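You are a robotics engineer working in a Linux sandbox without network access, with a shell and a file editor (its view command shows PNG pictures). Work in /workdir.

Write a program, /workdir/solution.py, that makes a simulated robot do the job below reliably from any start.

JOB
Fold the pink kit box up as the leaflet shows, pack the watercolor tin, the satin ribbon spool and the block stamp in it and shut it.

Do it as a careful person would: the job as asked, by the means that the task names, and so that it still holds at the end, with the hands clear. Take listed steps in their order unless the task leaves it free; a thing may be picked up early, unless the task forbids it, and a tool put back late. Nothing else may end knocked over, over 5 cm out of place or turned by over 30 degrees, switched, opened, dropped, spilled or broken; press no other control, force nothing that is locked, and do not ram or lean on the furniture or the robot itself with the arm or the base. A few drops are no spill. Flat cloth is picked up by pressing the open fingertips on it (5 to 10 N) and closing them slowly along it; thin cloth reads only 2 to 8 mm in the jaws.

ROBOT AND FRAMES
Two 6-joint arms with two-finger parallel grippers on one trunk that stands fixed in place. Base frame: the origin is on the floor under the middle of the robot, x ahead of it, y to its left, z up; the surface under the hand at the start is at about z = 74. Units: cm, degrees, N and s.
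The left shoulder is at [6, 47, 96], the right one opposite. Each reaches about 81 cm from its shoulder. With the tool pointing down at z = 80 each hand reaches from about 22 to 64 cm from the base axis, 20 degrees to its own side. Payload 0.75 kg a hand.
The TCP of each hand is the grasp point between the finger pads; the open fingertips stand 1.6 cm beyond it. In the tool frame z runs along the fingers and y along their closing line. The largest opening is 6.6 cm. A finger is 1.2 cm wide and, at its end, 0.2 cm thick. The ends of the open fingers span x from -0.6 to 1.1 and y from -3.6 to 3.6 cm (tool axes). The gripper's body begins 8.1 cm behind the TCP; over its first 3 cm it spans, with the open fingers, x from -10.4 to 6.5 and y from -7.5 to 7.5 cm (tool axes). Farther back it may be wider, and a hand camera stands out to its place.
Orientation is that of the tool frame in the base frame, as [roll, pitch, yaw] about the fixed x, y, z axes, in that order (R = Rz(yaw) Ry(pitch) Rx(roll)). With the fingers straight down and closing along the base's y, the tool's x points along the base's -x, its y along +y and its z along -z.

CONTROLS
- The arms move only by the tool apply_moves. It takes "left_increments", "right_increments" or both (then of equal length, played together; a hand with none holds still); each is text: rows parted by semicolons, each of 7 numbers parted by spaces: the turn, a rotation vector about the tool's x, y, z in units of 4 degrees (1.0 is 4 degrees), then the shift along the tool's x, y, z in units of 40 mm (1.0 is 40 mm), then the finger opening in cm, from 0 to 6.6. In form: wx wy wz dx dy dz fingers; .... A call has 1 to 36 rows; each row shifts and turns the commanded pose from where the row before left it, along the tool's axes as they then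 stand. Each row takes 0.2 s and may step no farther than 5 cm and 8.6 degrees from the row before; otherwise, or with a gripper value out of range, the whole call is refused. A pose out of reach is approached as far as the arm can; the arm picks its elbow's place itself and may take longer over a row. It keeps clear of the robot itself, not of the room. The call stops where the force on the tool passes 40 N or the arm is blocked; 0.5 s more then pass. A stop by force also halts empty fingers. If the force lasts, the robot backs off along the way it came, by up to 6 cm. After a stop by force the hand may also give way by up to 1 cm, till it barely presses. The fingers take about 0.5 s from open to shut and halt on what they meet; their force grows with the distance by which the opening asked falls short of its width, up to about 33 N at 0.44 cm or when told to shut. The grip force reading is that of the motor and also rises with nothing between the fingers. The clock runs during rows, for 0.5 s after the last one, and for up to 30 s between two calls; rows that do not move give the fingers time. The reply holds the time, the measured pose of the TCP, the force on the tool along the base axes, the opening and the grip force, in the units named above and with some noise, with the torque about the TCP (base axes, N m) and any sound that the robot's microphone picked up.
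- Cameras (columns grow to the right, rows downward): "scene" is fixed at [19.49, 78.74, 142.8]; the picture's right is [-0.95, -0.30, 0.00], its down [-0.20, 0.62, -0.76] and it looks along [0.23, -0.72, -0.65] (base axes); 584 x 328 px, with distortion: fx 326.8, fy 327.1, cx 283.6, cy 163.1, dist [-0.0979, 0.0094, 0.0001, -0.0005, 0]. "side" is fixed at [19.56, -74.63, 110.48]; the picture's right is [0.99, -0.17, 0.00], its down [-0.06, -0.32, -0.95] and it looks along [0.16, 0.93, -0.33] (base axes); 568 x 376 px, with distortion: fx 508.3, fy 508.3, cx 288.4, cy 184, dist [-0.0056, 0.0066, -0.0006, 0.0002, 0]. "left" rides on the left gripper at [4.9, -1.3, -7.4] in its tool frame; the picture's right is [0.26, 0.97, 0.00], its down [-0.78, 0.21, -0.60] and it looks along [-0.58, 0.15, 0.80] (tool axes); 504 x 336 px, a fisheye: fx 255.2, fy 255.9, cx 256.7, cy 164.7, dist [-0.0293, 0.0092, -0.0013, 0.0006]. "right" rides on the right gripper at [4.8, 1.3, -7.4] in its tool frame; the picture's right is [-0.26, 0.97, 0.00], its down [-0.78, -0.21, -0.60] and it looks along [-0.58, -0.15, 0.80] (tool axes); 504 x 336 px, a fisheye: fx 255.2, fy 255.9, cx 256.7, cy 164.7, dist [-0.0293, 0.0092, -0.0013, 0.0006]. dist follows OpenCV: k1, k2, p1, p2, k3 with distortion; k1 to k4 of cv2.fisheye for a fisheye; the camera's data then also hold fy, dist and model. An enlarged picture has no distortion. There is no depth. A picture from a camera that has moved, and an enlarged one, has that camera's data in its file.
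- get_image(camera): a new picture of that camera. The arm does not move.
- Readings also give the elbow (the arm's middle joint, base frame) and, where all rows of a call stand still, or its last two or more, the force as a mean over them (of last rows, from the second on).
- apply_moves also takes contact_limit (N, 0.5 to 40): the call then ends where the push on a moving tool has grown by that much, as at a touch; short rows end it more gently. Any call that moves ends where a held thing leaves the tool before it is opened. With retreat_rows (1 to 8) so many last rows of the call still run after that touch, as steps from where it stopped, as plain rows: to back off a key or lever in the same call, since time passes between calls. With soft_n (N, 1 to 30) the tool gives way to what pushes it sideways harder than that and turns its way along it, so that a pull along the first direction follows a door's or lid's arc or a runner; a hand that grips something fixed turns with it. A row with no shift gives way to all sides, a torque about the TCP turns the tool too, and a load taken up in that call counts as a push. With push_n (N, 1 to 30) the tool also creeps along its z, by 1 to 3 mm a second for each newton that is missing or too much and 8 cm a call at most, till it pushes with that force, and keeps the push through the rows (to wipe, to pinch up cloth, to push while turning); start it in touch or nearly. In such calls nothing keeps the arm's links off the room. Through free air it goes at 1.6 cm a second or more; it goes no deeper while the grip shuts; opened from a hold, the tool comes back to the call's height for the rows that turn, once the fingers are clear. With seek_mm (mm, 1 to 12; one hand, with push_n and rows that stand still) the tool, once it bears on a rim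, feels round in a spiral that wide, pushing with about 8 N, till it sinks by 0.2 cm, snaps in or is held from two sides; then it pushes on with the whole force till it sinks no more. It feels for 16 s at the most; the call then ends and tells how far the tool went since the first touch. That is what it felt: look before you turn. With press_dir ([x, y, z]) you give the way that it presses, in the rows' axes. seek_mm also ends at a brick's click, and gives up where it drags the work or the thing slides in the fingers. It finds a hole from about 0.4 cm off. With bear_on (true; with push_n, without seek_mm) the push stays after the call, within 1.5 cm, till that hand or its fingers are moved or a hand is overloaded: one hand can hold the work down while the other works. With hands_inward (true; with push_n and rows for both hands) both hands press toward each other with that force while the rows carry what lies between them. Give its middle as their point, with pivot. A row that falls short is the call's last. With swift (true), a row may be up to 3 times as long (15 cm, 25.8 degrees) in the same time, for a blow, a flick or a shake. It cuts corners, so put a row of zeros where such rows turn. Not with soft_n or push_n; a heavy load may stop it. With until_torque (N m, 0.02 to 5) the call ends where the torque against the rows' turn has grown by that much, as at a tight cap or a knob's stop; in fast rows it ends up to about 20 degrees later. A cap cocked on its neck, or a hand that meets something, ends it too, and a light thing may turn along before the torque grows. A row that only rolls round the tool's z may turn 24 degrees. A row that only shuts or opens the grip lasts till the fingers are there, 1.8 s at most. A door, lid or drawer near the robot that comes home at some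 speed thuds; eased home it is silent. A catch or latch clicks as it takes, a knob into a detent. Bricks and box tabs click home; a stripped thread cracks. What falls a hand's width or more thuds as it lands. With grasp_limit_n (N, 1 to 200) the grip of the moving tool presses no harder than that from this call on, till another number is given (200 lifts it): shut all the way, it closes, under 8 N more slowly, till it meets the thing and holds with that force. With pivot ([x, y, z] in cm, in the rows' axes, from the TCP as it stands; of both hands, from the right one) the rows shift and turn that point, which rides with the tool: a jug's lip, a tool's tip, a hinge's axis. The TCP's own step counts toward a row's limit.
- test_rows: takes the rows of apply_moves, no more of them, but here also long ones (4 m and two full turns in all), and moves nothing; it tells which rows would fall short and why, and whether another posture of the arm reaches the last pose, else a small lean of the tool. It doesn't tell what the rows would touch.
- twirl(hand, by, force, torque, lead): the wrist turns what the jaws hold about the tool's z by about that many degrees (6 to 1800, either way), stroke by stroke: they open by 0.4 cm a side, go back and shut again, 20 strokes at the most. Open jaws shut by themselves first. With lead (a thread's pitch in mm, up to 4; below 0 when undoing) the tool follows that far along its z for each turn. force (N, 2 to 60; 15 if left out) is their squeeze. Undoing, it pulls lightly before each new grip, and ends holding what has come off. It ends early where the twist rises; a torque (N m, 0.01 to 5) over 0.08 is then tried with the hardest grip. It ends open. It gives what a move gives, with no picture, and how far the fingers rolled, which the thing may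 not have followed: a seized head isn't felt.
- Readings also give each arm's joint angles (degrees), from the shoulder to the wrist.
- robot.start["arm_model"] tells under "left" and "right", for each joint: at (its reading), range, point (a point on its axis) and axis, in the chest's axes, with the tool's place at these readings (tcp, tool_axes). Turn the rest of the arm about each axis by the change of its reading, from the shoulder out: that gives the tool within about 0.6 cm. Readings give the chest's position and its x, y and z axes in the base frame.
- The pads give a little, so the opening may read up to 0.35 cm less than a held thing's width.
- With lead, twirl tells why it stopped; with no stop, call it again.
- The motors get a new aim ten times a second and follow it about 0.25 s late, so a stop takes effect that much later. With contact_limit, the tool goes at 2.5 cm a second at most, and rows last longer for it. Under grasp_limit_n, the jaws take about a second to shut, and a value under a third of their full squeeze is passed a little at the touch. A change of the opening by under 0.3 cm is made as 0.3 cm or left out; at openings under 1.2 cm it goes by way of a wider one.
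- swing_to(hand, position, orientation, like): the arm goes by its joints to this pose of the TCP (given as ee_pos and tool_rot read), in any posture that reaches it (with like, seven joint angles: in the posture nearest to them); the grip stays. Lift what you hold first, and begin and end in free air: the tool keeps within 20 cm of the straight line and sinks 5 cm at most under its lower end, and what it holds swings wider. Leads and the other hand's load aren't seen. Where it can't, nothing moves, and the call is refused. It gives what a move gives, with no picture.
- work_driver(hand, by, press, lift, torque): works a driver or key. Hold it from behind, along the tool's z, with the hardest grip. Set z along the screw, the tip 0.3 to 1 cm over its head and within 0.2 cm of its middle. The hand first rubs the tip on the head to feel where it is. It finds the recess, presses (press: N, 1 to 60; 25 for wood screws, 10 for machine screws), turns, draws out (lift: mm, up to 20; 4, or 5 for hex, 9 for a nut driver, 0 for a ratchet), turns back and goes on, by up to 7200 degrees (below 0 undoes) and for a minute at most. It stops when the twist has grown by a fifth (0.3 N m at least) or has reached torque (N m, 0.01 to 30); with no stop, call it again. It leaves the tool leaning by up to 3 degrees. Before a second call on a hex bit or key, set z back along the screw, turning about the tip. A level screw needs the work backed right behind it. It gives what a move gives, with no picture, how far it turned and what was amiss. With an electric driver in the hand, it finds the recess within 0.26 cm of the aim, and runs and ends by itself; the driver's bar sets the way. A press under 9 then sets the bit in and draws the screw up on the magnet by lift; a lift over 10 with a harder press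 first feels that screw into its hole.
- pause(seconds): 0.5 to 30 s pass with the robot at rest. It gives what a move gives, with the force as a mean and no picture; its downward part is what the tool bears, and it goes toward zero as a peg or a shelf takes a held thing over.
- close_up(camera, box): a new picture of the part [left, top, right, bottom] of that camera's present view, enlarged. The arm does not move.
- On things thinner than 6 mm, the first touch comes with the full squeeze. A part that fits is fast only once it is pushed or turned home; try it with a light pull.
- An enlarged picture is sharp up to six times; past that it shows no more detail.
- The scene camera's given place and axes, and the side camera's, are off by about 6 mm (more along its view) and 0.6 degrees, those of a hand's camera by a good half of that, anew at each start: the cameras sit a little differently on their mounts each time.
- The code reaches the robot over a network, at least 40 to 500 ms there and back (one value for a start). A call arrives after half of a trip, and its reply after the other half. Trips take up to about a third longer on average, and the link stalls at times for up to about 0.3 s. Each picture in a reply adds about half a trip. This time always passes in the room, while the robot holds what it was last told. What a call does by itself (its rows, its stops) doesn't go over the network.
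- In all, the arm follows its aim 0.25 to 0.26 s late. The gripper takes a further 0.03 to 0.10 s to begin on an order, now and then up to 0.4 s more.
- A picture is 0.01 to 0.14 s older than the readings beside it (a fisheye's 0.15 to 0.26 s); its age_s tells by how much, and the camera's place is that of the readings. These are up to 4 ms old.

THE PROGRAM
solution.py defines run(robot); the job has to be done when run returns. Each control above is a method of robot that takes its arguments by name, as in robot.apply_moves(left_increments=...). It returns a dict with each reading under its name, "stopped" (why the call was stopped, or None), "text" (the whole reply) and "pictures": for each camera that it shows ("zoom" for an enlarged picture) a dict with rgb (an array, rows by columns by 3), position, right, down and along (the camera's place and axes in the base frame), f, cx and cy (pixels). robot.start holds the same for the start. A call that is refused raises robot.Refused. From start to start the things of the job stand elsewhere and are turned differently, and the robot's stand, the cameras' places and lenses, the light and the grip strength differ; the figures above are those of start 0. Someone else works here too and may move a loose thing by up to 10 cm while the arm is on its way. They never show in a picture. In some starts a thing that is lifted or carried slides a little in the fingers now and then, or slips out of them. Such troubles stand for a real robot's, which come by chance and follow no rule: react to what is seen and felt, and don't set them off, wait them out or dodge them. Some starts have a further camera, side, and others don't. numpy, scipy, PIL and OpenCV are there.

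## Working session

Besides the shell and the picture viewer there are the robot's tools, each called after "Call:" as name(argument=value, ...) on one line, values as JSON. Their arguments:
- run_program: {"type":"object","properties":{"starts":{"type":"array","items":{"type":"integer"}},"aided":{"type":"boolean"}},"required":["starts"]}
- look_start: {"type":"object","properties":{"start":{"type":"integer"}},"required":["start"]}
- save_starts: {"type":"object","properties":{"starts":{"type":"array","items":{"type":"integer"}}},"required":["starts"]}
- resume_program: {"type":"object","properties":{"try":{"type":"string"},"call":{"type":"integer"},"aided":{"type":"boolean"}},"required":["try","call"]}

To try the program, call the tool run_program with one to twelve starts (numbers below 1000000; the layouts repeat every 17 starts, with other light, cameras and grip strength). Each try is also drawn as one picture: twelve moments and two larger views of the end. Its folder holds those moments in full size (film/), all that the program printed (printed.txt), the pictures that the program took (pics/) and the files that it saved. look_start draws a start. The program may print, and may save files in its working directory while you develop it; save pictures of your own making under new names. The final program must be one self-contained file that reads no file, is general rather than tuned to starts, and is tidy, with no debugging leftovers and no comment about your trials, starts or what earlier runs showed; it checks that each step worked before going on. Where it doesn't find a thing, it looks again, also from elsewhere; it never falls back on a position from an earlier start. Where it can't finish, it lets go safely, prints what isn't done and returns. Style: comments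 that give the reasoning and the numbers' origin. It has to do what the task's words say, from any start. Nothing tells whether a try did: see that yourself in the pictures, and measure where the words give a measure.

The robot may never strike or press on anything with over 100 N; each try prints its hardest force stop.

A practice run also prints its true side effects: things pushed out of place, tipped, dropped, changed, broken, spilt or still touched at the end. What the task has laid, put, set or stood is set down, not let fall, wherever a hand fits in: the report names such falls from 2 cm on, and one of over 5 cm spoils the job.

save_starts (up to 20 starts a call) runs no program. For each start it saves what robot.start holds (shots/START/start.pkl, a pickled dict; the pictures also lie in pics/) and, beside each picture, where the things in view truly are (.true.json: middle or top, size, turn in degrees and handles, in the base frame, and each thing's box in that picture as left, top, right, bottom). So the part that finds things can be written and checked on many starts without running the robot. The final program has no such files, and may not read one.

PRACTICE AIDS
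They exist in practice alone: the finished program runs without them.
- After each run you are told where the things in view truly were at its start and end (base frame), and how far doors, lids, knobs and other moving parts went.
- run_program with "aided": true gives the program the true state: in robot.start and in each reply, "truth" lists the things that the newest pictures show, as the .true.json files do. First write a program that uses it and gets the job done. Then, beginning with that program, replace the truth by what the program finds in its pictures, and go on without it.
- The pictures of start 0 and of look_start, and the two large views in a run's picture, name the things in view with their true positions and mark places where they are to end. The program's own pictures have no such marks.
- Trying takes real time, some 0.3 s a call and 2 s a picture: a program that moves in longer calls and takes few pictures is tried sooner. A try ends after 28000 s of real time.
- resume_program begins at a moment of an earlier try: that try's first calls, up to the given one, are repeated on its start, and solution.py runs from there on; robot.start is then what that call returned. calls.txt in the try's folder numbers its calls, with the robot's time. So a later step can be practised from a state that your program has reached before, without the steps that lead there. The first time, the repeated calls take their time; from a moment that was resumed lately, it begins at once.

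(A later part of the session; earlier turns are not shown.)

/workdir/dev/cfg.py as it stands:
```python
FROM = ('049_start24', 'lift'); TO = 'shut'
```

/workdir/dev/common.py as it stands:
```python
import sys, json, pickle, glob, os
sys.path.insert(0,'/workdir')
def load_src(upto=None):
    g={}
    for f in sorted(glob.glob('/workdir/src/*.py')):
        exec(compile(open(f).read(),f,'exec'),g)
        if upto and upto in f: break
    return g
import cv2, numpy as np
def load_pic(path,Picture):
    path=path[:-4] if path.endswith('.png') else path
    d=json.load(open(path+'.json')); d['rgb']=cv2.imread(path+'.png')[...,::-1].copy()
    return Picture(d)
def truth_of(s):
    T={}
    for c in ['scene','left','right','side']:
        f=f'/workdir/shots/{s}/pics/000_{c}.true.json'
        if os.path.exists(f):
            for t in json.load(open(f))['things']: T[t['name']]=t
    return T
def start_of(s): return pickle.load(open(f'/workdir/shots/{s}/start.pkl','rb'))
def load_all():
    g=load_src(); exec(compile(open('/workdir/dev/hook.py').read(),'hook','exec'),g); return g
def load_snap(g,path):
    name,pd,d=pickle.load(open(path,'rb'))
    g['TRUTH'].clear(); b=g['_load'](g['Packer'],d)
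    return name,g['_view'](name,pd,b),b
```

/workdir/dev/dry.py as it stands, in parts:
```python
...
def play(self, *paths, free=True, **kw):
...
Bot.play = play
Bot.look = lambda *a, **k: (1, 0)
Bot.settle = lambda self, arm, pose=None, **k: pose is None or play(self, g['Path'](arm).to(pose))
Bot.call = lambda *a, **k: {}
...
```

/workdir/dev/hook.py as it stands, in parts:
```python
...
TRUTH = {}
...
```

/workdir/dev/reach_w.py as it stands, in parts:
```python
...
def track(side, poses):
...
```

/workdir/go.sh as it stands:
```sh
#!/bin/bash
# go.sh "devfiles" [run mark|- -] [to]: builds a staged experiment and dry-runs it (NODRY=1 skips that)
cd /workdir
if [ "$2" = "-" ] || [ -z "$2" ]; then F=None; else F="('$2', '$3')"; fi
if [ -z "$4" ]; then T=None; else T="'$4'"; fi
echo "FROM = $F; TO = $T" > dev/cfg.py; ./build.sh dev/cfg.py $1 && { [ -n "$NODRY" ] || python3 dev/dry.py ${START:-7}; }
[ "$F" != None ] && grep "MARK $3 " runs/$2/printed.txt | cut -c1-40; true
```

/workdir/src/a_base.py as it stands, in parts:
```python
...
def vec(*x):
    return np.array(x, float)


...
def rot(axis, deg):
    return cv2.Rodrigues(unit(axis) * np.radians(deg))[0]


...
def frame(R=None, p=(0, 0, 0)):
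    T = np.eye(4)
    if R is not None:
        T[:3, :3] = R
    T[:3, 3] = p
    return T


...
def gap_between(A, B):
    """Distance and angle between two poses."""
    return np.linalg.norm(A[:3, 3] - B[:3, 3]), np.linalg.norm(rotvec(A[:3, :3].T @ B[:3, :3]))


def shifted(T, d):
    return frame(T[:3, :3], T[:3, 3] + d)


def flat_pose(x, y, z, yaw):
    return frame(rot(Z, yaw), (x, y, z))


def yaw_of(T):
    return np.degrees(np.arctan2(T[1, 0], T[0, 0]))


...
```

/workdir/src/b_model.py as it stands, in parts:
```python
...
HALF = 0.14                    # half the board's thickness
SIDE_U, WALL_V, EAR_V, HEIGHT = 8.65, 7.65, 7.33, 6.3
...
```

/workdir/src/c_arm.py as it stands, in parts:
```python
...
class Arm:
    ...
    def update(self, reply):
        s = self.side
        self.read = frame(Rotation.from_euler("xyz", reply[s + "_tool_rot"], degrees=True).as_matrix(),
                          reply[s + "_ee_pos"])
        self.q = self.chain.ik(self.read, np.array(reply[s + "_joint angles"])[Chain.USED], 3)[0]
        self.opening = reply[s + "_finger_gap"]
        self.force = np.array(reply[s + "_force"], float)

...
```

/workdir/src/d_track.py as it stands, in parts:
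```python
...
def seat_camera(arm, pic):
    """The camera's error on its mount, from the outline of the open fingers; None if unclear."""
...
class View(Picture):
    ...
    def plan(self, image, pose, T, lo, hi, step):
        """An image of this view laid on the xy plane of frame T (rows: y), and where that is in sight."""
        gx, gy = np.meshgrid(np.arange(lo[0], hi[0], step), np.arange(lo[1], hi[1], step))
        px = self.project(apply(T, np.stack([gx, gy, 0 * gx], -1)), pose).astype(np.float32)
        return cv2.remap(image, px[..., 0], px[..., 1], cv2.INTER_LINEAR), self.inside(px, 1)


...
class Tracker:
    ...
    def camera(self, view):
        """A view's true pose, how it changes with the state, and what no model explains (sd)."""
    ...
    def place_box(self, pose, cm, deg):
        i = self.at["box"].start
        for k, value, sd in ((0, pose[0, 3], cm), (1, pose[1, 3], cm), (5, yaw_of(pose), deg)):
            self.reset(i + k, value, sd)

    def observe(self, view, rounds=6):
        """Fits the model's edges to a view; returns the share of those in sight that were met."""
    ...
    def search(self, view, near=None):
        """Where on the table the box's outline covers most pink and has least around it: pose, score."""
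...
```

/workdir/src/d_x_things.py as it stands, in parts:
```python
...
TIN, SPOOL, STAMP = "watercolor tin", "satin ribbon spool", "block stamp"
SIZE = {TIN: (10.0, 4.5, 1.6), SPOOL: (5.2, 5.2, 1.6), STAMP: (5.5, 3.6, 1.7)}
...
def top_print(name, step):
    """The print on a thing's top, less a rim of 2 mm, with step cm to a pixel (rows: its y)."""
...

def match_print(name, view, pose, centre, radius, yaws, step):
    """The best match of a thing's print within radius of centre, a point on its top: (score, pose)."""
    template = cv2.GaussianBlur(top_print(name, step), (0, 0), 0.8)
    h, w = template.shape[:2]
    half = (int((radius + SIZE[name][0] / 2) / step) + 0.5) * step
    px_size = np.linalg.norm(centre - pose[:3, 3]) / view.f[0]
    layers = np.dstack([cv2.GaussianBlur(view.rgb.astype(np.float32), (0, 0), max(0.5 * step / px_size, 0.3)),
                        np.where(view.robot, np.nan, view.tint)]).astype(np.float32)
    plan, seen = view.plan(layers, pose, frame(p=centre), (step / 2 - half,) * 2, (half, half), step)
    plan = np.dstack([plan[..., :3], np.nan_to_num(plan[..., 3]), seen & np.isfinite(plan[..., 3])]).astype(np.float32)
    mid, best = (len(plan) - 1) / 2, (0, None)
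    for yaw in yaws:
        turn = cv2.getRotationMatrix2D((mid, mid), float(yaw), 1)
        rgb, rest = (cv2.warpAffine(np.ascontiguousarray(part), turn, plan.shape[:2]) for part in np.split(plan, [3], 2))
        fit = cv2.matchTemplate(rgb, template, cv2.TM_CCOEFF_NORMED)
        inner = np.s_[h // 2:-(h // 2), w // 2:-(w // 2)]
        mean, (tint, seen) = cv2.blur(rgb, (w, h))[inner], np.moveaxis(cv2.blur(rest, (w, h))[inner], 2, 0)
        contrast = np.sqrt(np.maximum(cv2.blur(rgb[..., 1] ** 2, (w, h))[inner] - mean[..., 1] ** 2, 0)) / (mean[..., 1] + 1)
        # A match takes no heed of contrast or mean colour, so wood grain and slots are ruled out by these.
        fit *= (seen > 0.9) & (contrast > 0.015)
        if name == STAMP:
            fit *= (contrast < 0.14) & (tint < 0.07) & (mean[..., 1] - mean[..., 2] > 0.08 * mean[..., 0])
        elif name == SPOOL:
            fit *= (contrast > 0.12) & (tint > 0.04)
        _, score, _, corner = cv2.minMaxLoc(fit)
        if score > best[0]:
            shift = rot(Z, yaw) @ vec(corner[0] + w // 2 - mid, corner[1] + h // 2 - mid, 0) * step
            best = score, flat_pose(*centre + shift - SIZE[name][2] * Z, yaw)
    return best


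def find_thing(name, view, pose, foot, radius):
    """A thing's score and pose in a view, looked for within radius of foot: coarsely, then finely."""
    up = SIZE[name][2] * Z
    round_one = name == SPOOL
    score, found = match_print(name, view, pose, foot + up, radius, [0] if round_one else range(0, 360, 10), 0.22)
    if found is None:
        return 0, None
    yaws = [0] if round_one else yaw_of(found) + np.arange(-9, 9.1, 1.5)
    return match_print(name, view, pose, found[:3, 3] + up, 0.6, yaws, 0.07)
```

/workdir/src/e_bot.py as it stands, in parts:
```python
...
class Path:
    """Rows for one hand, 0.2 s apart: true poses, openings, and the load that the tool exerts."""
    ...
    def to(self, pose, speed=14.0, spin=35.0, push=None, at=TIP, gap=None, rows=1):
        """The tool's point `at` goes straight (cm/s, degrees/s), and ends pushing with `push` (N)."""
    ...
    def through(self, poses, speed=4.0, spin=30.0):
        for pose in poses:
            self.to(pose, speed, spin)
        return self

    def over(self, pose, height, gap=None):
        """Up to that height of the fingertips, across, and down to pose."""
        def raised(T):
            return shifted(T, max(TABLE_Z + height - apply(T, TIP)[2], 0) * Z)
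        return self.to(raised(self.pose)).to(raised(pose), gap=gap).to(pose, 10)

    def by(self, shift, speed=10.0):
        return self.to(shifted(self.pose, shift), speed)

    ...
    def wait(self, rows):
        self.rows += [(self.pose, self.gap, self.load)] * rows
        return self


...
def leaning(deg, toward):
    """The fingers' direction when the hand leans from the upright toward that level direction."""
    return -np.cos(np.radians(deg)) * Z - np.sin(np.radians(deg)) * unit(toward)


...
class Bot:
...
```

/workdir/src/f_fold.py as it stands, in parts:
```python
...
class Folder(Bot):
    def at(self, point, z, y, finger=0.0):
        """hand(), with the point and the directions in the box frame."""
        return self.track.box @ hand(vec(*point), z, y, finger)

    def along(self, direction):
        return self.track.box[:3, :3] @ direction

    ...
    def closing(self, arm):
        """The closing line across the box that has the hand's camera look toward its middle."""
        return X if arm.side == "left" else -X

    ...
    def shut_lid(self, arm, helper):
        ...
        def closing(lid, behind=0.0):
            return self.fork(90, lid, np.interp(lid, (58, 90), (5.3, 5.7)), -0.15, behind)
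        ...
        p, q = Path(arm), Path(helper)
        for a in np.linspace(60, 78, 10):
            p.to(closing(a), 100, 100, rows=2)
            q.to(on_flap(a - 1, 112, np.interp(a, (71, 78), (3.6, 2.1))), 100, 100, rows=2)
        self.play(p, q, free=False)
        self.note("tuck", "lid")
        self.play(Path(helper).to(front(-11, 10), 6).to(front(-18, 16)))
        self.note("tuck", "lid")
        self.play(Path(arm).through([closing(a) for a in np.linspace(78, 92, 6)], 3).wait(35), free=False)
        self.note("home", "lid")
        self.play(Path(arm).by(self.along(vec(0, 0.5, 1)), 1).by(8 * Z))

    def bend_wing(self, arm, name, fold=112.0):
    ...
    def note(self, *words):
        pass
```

View /workdir/pics/m.png

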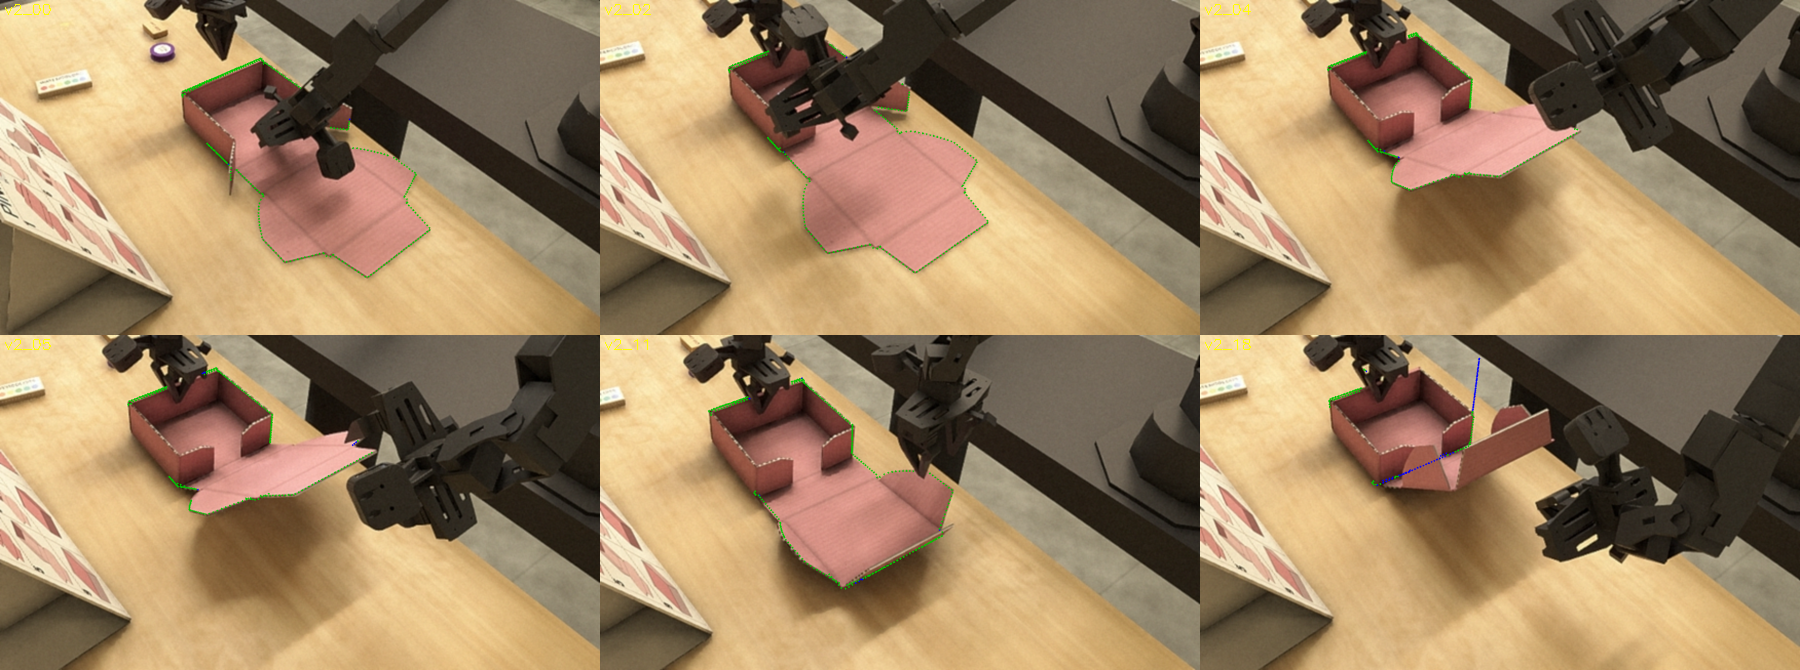

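```bash
cd /workdir && python3 - <<'E'
s=open('src/f_fold.py').read()
old="""        self.play(Path(arm).through([closing(a) for a in np.linspace(78, 92, 6)], 3).wait(35), free=False)
        self.note("home", "lid")
        self.play(Path(arm).by(self.along(vec(0, 0.5, 1)), 1).by(8 * Z))
"""
new="""        self.play(Path(arm).through([closing(a) for a in np.linspace(78, 90, 6)], 3).wait(5), free=False)
        self.note("home", "lid")
        self.press_lid(helper)
        self.play(Path(arm).by(self.along(vec(0, 0.5, 1)), 1).by(8 * Z))

    def press_lid(self, arm):
        \"\"\"Shut fingertips push the lid home just behind its flap, and wait for the creases to set.\"\"\"
        pose = self.at((0, -5.3, HEIGHT + HALF), leaning(30, -Y), Y)
        p = Path(arm).over(shifted(pose, 3.5 * Z), 13, gap=0).to(pose, 2).to(pose, push=-12 * Z, rows=5)
        self.play(p.wait(35), free=False)
        self.note("pressed", "lid")
        self.play(Path(arm).to(pose, rows=4).by(2 * Z, 2).by(6 * Z))
"""
assert old in s
open('src/f_fold.py','w').write(s.replace(old,new))
s=open('dev/dry.py').read()
s=s.replace("Bot.look = lambda *a, **k: (1, 0)\n","")
open('dev/dry.py','w').write(s)
E
./go.sh dev/y1.py 051_start24 pack; head -3 runs/051_start24/calls.txt | cut -c1-150; grep -n "" runs/051_start24/printed.txt | cut -c1-160 | tail -22
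```

```text
  !! shut:1577/shut_lid:1234 box 0.1 flap left row 14/45 q [ 30.  31. 111.  95.  52. -45.]
dry ok: 11 moves, 53 s
MARK pack call 229 t=590.6 box [39.3, -2
1 4.2 s apply_moves
2 4.4 s get_image
3 4.9 s get_image
1:satin ribbon spool [42.6, 0.5, 75.1] -36.0 box [39.9, -2.7, 74.1] 0.0 tilt 0 sideL=90.4 frontearL=89.6 backearL=87.9 sideR=90.2 frontearR=89.6? backearR=87.0 
2:block stamp [42.8, -5.3, 75.1] -90.0 box [39.9, -2.7, 74.1] 0.0 tilt 0 
3:watercolor tin [35.8, -2.5, 75.1] -83.0 box [39.3, -2.7, 74.1] 1.0 tilt 0 sideL=88.8 back=37.3
4:MARK pack call 229 t=590.6 box [39.3, -2.7, 74.1] 1.0 tilt 0 
5:   lid lid box [39.3, -2.7, 74.1] 1.0 tilt 0 frontearL=90.4 backearL=90.1 backearR=90.0 back=90.4 lid=54.0
6:   ready lid box [39.1, -3.3, 74.1] 0.0 tilt 0 lid=51.9
7:   tuck lid box [39.1, -3.3, 74.1] 1.0 tilt 0 frontearL=89.6 backearL=89.3 back=85.9 lid=60.1 flap=105.6
8:   tuck lid box [39.1, -3.3, 74.1] 1.0 tilt 0 lid=74.9 flap=102.8
9:   tuck lid box [39.1, -3.3, 74.1] 1.0 tilt 0 flap=95.9
10:   home lid box [39.1, -3.3, 74.1] 1.0 tilt 0 back=87.8 lid=87.5 flap=91.6
11:   shut lid box [39.1, -3.3, 74.1] 1.0 tilt 0 
12:   shut lid box [39.1, -3.3, 74.1] 1.0 tilt 0 
13:MARK shut call 250 t=649.4 box [39.1, -3.3, 74.1] 1.0 tilt 0 
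```

Call:
resume_program(try="051_start24", call=229, aided=true)

```text
start 24: the program ran to its end; ended at 593 s after 6 calls; force stops 0; side effects: none; picture: runs/052_start24/film.png
truly, at the start (base frame, cm): pink kit box middle [41.5, 5.9, 74.1], turned 18.0 degrees; watercolor tin middle [62.1, -23.8, 74.8], turned 171.0 degrees; pink kit box inside top [41.4, 6.0, 74.3], turned 18.0 degrees; satin ribbon spool middle [41.2, -23.2, 74.8], turned 92.0 degrees; block stamp middle [38.3, -32.3, 74.8], turned -90.0 degrees; pink kit box left side middle [30.2, 2.2, 74.1], turned to -0.0 degrees (shut 90.0, open 0.0); pink kit box left front ear middle [33.4, -7.6, 74.1], turned to -0.0 degrees (shut 90.0, open 0.0); pink kit box front wall middle [44.8, -4.4, 74.1], turned to -0.0 degrees (shut 90.0, open 0.0); pink kit box left back ear middle [27.1, 12.0, 74.1], turned to 0.0 degrees (shut 90.0, open 0.0); pink kit box wall top middle [45.9, -7.8, 74.1], turned to -0.0 degrees (shut 90.0, open 0.0); pink kit box back wall middle [38.1, 16.2, 74.1], turned to -0.0 degrees (shut 90.0, open 0.0); pink kit box inner wall middle [47.0, -11.0, 74.1], turned to -0.0 degrees (shut 90.0, open 0.0); pink kit box right side middle [52.7, 9.5, 74.1], turned to -0.0 degrees (shut 90.0, open 0.0); pink kit box right front ear middle [55.9, -0.3, 74.1], turned to -0.0 degrees (shut 90.0, open 0.0); pink kit box right back ear middle [49.5, 19.3, 74.1], turned to 0.0 degrees (shut 90.0, open 0.0); pink kit box left lid wing middle [24.8, 23.0, 74.1], turned to 0.0 degrees (shut 90.0, open 0.0)
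truly, at the end (base frame, cm): pink kit box middle [39.9, -2.7, 74.1], turned 0.0 degrees; watercolor tin middle [57.5, -25.4, 74.8], turned 177.0 degrees; pink kit box inside top [39.9, -2.5, 74.3], turned 0.0 degrees; satin ribbon spool middle [42.6, 0.4, 75.1], turned -32.0 degrees; block stamp middle [42.9, -5.3, 75.1], turned -90.0 degrees; pink kit box lid flap middle [39.8, 20.9, 89.6], turned to 56.9 degrees (shut 90.0, open 0.0); pink kit box wall top middle [39.9, -10.1, 80.5], turned to 82.0 degrees (shut 90.0, open 0.0); pink kit box front wall middle [39.9, -10.4, 77.3], turned to 89.6 degrees (shut 90.0, open 0.0); pink kit box inner wall middle [39.9, -9.7, 77.4], turned to 97.2 degrees (shut 90.0, open 0.0); pink kit box lid middle [39.8, 15.5, 82.5], turned to 0.1 degrees (shut 90.0, open 0.0); pink kit box right lid wing middle [47.6, 14.4, 84.5], turned to 101.6 degrees (shut 90.0, open 0.0); pink kit box left lid wing middle [32.0, 14.3, 84.6], turned to 98.4 degrees (shut 90.0, open 0.0); pink kit box right side middle [48.5, -2.7, 77.3], turned to 90.2 degrees (shut 90.0, open 0.0); pink kit box right back ear middle [45.6, 4.8, 77.3], turned to 87.0 degrees (shut 90.0, open 0.0); pink kit box left side middle [31.2, -2.7, 77.3], turned to 90.4 degrees (shut 90.0, open 0.0); pink kit box back wall middle [39.8, 7.4, 76.1], turned to 38.2 degrees (shut 90.0, open 0.0)
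truly, parts that move: pink kit box left side turns from 90 (shut) to 0 (open) degrees: -0 at the start, -0 to 90.4 on the way, 90.4 at the end; pink kit box left front ear turns from 90 (shut) to 0 (open) degrees: -0 at the start, -0 to -0 on the way, -0 at the end; pink kit box front wall turns from 90 (shut) to 0 (open) degrees: -0 at the start, -0 to 89.6 on the way, 89.6 at the end; pink kit box left back ear turns from 90 (shut) to 0 (open) degrees: 0 at the start, 0 to 87.9 on the way, 87.9 at the end; pink kit box wall top turns from 90 (shut) to 0 (open) degrees: -0 at the start, -0 to 82 on the way, 82 at the end; pink kit box back wall turns from 90 (shut) to 0 (open) degrees: -0 at the start, -0 to 38.3 on the way, 38.2 at the end; pink kit box inner wall turns from 90 (shut) to 0 (open) degrees: -0 at the start, -0 to 97.2 on the way, 97.2 at the end; pink kit box right side turns from 90 (shut) to 0 (open) degrees: -0 at the start, -0 to 90.2 on the way, 90.2 at the end
TROUBLE shut a move was stopped: right hand out of reach, approached as far as the arm can: row 14 (row 14: the a box [39.9, -2.7, 74.1] 0.0 tilt 0 sideL=90.4 frontearL=89.6? backearL=87.9? sideR=90.2 frontearR=89.6 backearR=87.0 front=89.6 rim=82.0 inner=97.2 back=37.3? wingL=98.4 wingR=101.6 flap=56.9
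   left tip [ 0.35 33.22 20.76] gap 5.55 F [2.6 0.3 3.2] q [ -5.  11. 118.  66.  78. -43.]
   right tip [ 14.29 -20.36   8.34] gap 0.93 F [ 8.3  5.7 -6.3] q [ 29.  26. 111. -70.   4. 142.]
```

```bash
cd /workdir && cat > dev/plan_view.py <<'E'
from common import *
g=load_src(); globals().update({k:v for k,v in g.items() if not k.startswith('__')})
class R: pass
ims=[]
for s in map(int,sys.argv[1:]):
    R.start=start_of(s); b=Bot(R); v=b.first['scene']; st=0.25
    im,seen=v.plan(v.rgb,v.pose,frame(p=(0,0,74)),(10,-55),(90,70),st); im=im[...,::-1].copy()
    for x in range(20,90,10): cv2.line(im,(int((x-10)/st),0),(int((x-10)/st),999),(255,120,0),1); cv2.putText(im,str(x),(int((x-10)/st),12),0,0.4,(255,255,255))
    for y in range(-50,70,10): cv2.line(im,(0,int((y+55)/st)),(999,int((y+55)/st)),(255,120,0),1); cv2.putText(im,str(y),(0,int((y+55)/st)),0,0.4,(255,255,255))
    cv2.putText(im,str(s),(270,490),0,0.8,(0,255,255),2); ims.append(im)
n=6; ims+=[ims[0]*0]*(-len(ims)%n)
cv2.imwrite('/workdir/pics/m.png',np.vstack([np.hstack(ims[i:i+n]) for i in range(0,len(ims),n)]))
E
cd dev && python3 plan_view.py 2 13 16 0 1 3 5 9 10 11 14 6
```

```text
(no output)
```

View /workdir/pics/m.png

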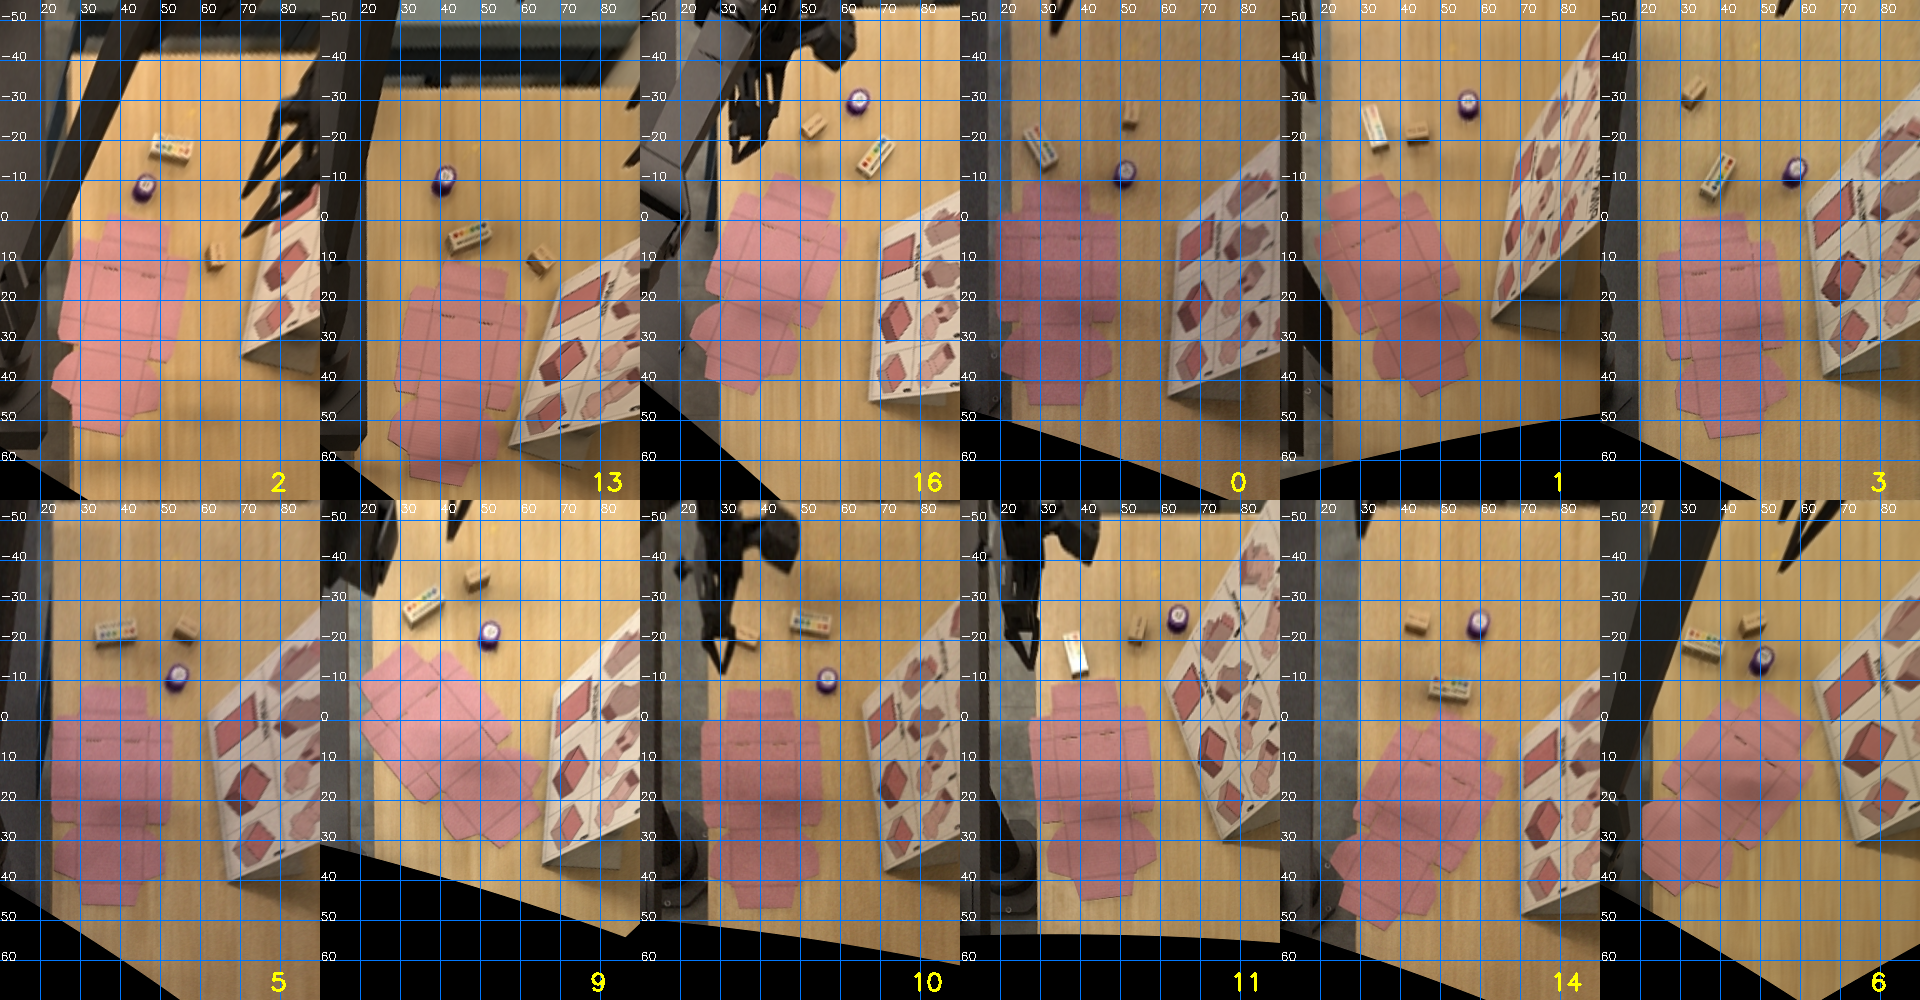

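```bash
cd /workdir
df -h /workdir | tail -1; du -sh runs; ls runs/051_start24/pics | tail -4; ls runs/031_start24/pics | head -5
python3 - <<'E'
s=open('/workdir/src/d_x_things.py').read()
i=s.index("def match_print")
s=s[:i]+'''def match_print(name, view, pose, centre, radius, yaws, step):
    """The best matches of a thing's print within radius of centre, a point on its top: (score, pose)."""
    template = cv2.GaussianBlur(top_print(name, step), (0, 0), 0.8)
    h, w = template.shape[:2]
    half = (int((radius + SIZE[name][0] / 2) / step) + 0.5) * step
    px_size = np.linalg.norm(centre - pose[:3, 3]) / view.f[0]
    layers = np.dstack([cv2.GaussianBlur(view.rgb.astype(np.float32), (0, 0), max(0.5 * step / px_size, 0.3)),
                        np.where(view.robot, np.nan, view.tint)]).astype(np.float32)
    plan, seen = view.plan(layers, pose, frame(p=centre), (step / 2 - half,) * 2, (half, half), step)
    plan = np.dstack([plan[..., :3], np.nan_to_num(plan[..., 3]), seen & np.isfinite(plan[..., 3])]).astype(np.float32)
    mid, matches = (len(plan) - 1) / 2, []
    for yaw in yaws:
        turn = cv2.getRotationMatrix2D((mid, mid), float(yaw), 1)
        rgb, rest = (cv2.warpAffine(np.ascontiguousarray(part), turn, plan.shape[:2]) for part in np.split(plan, [3], 2))
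        fit = cv2.matchTemplate(rgb, template, cv2.TM_CCOEFF_NORMED)
        inner = np.s_[h // 2:-(h // 2), w // 2:-(w // 2)]
        mean, (tint, seen) = cv2.blur(rgb, (w, h))[inner], np.moveaxis(cv2.blur(rest, (w, h))[inner], 2, 0)
        contrast = np.sqrt(np.maximum(cv2.blur(rgb[..., 1] ** 2, (w, h))[inner] - mean[..., 1] ** 2, 0)) / (mean[..., 1] + 1)
        # A match takes no heed of contrast or mean colour, so wood grain and slots are ruled out by these.
        fit *= (seen > 0.9) & (contrast > 0.015)
        if name == STAMP:
            fit *= (contrast < 0.14) & (tint < 0.07) & (mean[..., 1] - mean[..., 2] > 0.08 * mean[..., 0])
        elif name == SPOOL:
            fit *= (contrast > 0.12) & (tint > 0.04)
        for row, column in np.argwhere((fit > 0.4) & (fit == cv2.dilate(fit, np.ones((h, h))))):
            shift = rot(Z, yaw) @ vec(column + w // 2 - mid, row + h // 2 - mid, 0) * step
            matches.append((fit[row, column], flat_pose(*centre + shift - SIZE[name][2] * Z, yaw)))
    return sorted(matches, key=lambda m: -m[0])


def find_thing(name, view, pose, foot, radius):
    """The places within radius of foot where a view may show a thing, best first: (score, pose)."""
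    up, tried, found = SIZE[name][2] * Z, [], []
    for _, rough in match_print(name, view, pose, foot + up, radius, [0] if name == SPOOL else range(0, 360, 10), 0.22):
        if len(tried) < 12 and all(cm > 1.5 or deg > 25 for cm, deg in (gap_between(rough, T) for T in tried)):
            tried.append(rough)
            yaws = [0] if name == SPOOL else yaw_of(rough) + np.arange(-9, 9.1, 1.5)
            found += match_print(name, view, pose, rough[:3, 3] + up, 0.6, yaws, 0.07)[:1]
    return sorted(found, key=lambda m: -m[0])
'''
open('/workdir/src/d_x_things.py','w').write(s)
E
cat > dev/v1.py <<'E'
from common import *
import time
g=load_all(); globals().update({k:v for k,v in g.items() if not k.startswith('__')})
class R: pass
def rep(name,v,b,t,foot,rad):
    F=find_thing(name,v,b.track.camera(v)[0],foot,rad); e=[np.linalg.norm(p[:2,3]-t['centre'][:2]) for s,p in F]
    return '%.2f/%.2f'%(max([s for (s,p),d in zip(F,e) if d<2.5]+[0]),max([s for (s,p),d in zip(F,e) if d>=2.5]+[0]))
for s in range(0,17,2):
    R.start=start_of(s); TT=truth_of(s); b=Bot(R)
    for side,a in b.arms.items(): a.mount=seat_camera(a,b.first[side])
    p=max((b.track.search(v) for v in b.first.values()),key=lambda r:r[1])[0]; b.track.x[b.track.at['box']][2]=74.14; b.track.place_box(p,2,4)
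    for n in ('scene','side','left','right'): b.track.observe(b.first[n])
    t0=time.time()
    print(s,[rep(STAMP,b.first[n],b,TT[STAMP],vec(48,-10,74),34) for n in ('right','left','scene','side')],'%.0fs'%(time.time()-t0))
for f in sorted(glob.glob('/workdir/runs/051*/s/*loc_right.pkl')):
    name,v,b=load_snap(g,f); print(f[-17:],[rep(n,v,b,TRUTH[n],vec(*TRUTH[n]['centre'][:2],TRUTH[n]['centre'][2]-0.8),12) for n in SIZE])
E
cd dev && python3 v1.py
```

```text
/dev/vda        252G  2.4G   79G   3% /
951M	runs
294_zoom.json
294_zoom.png
296_zoom.json
296_zoom.png
000_left.json
000_left.png
000_right.json
000_right.png
000_scene.json
0 ['0.93/0.72', '0.00/0.63', '0.70/0.72', '0.93/0.69'] 4s
2 ['0.00/0.65', '0.00/0.56', '0.79/0.76', '0.91/0.74'] 4s
4 ['0.93/0.74', '0.00/0.83', '0.81/0.70', '0.00/0.82'] 4s
6 ['0.91/0.78', '0.79/0.82', '0.00/0.80', '0.00/0.74'] 4s
8 ['0.84/0.69', '0.91/0.82', '0.00/0.82', '0.91/0.68'] 4s
10 ['0.00/0.75', '0.92/0.81', '0.00/0.78', '0.92/0.74'] 4s
12 ['0.65/0.71', '0.00/0.81', '0.71/0.74', '0.93/0.66'] 4s
14 ['0.91/0.65', '0.00/0.82', '0.00/0.73', '0.92/0.69'] 4s
16 ['0.91/0.68', '0.00/0.82', '0.81/0.83', '0.79/0.71'] 4s
190_loc_right.pkl ['0.00/0.00', '0.87/0.00', '0.95/0.61']
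199_loc_right.pkl ['0.00/0.00', '0.88/0.00', '0.89/0.61']
201_loc_right.pkl ['0.00/0.00', '0.88/0.00', '0.90/0.62']
210_loc_right.pkl ['0.00/0.00', '0.89/0.50', '0.76/0.61']
212_loc_right.pkl ['0.00/0.00', '0.89/0.51', '0.76/0.59']
217_loc_right.pkl ['0.91/0.47', '0.00/0.00', '0.00/0.00']
229_loc_right.pkl ['0.79/0.00', '0.61/0.57', '0.75/0.00']
```

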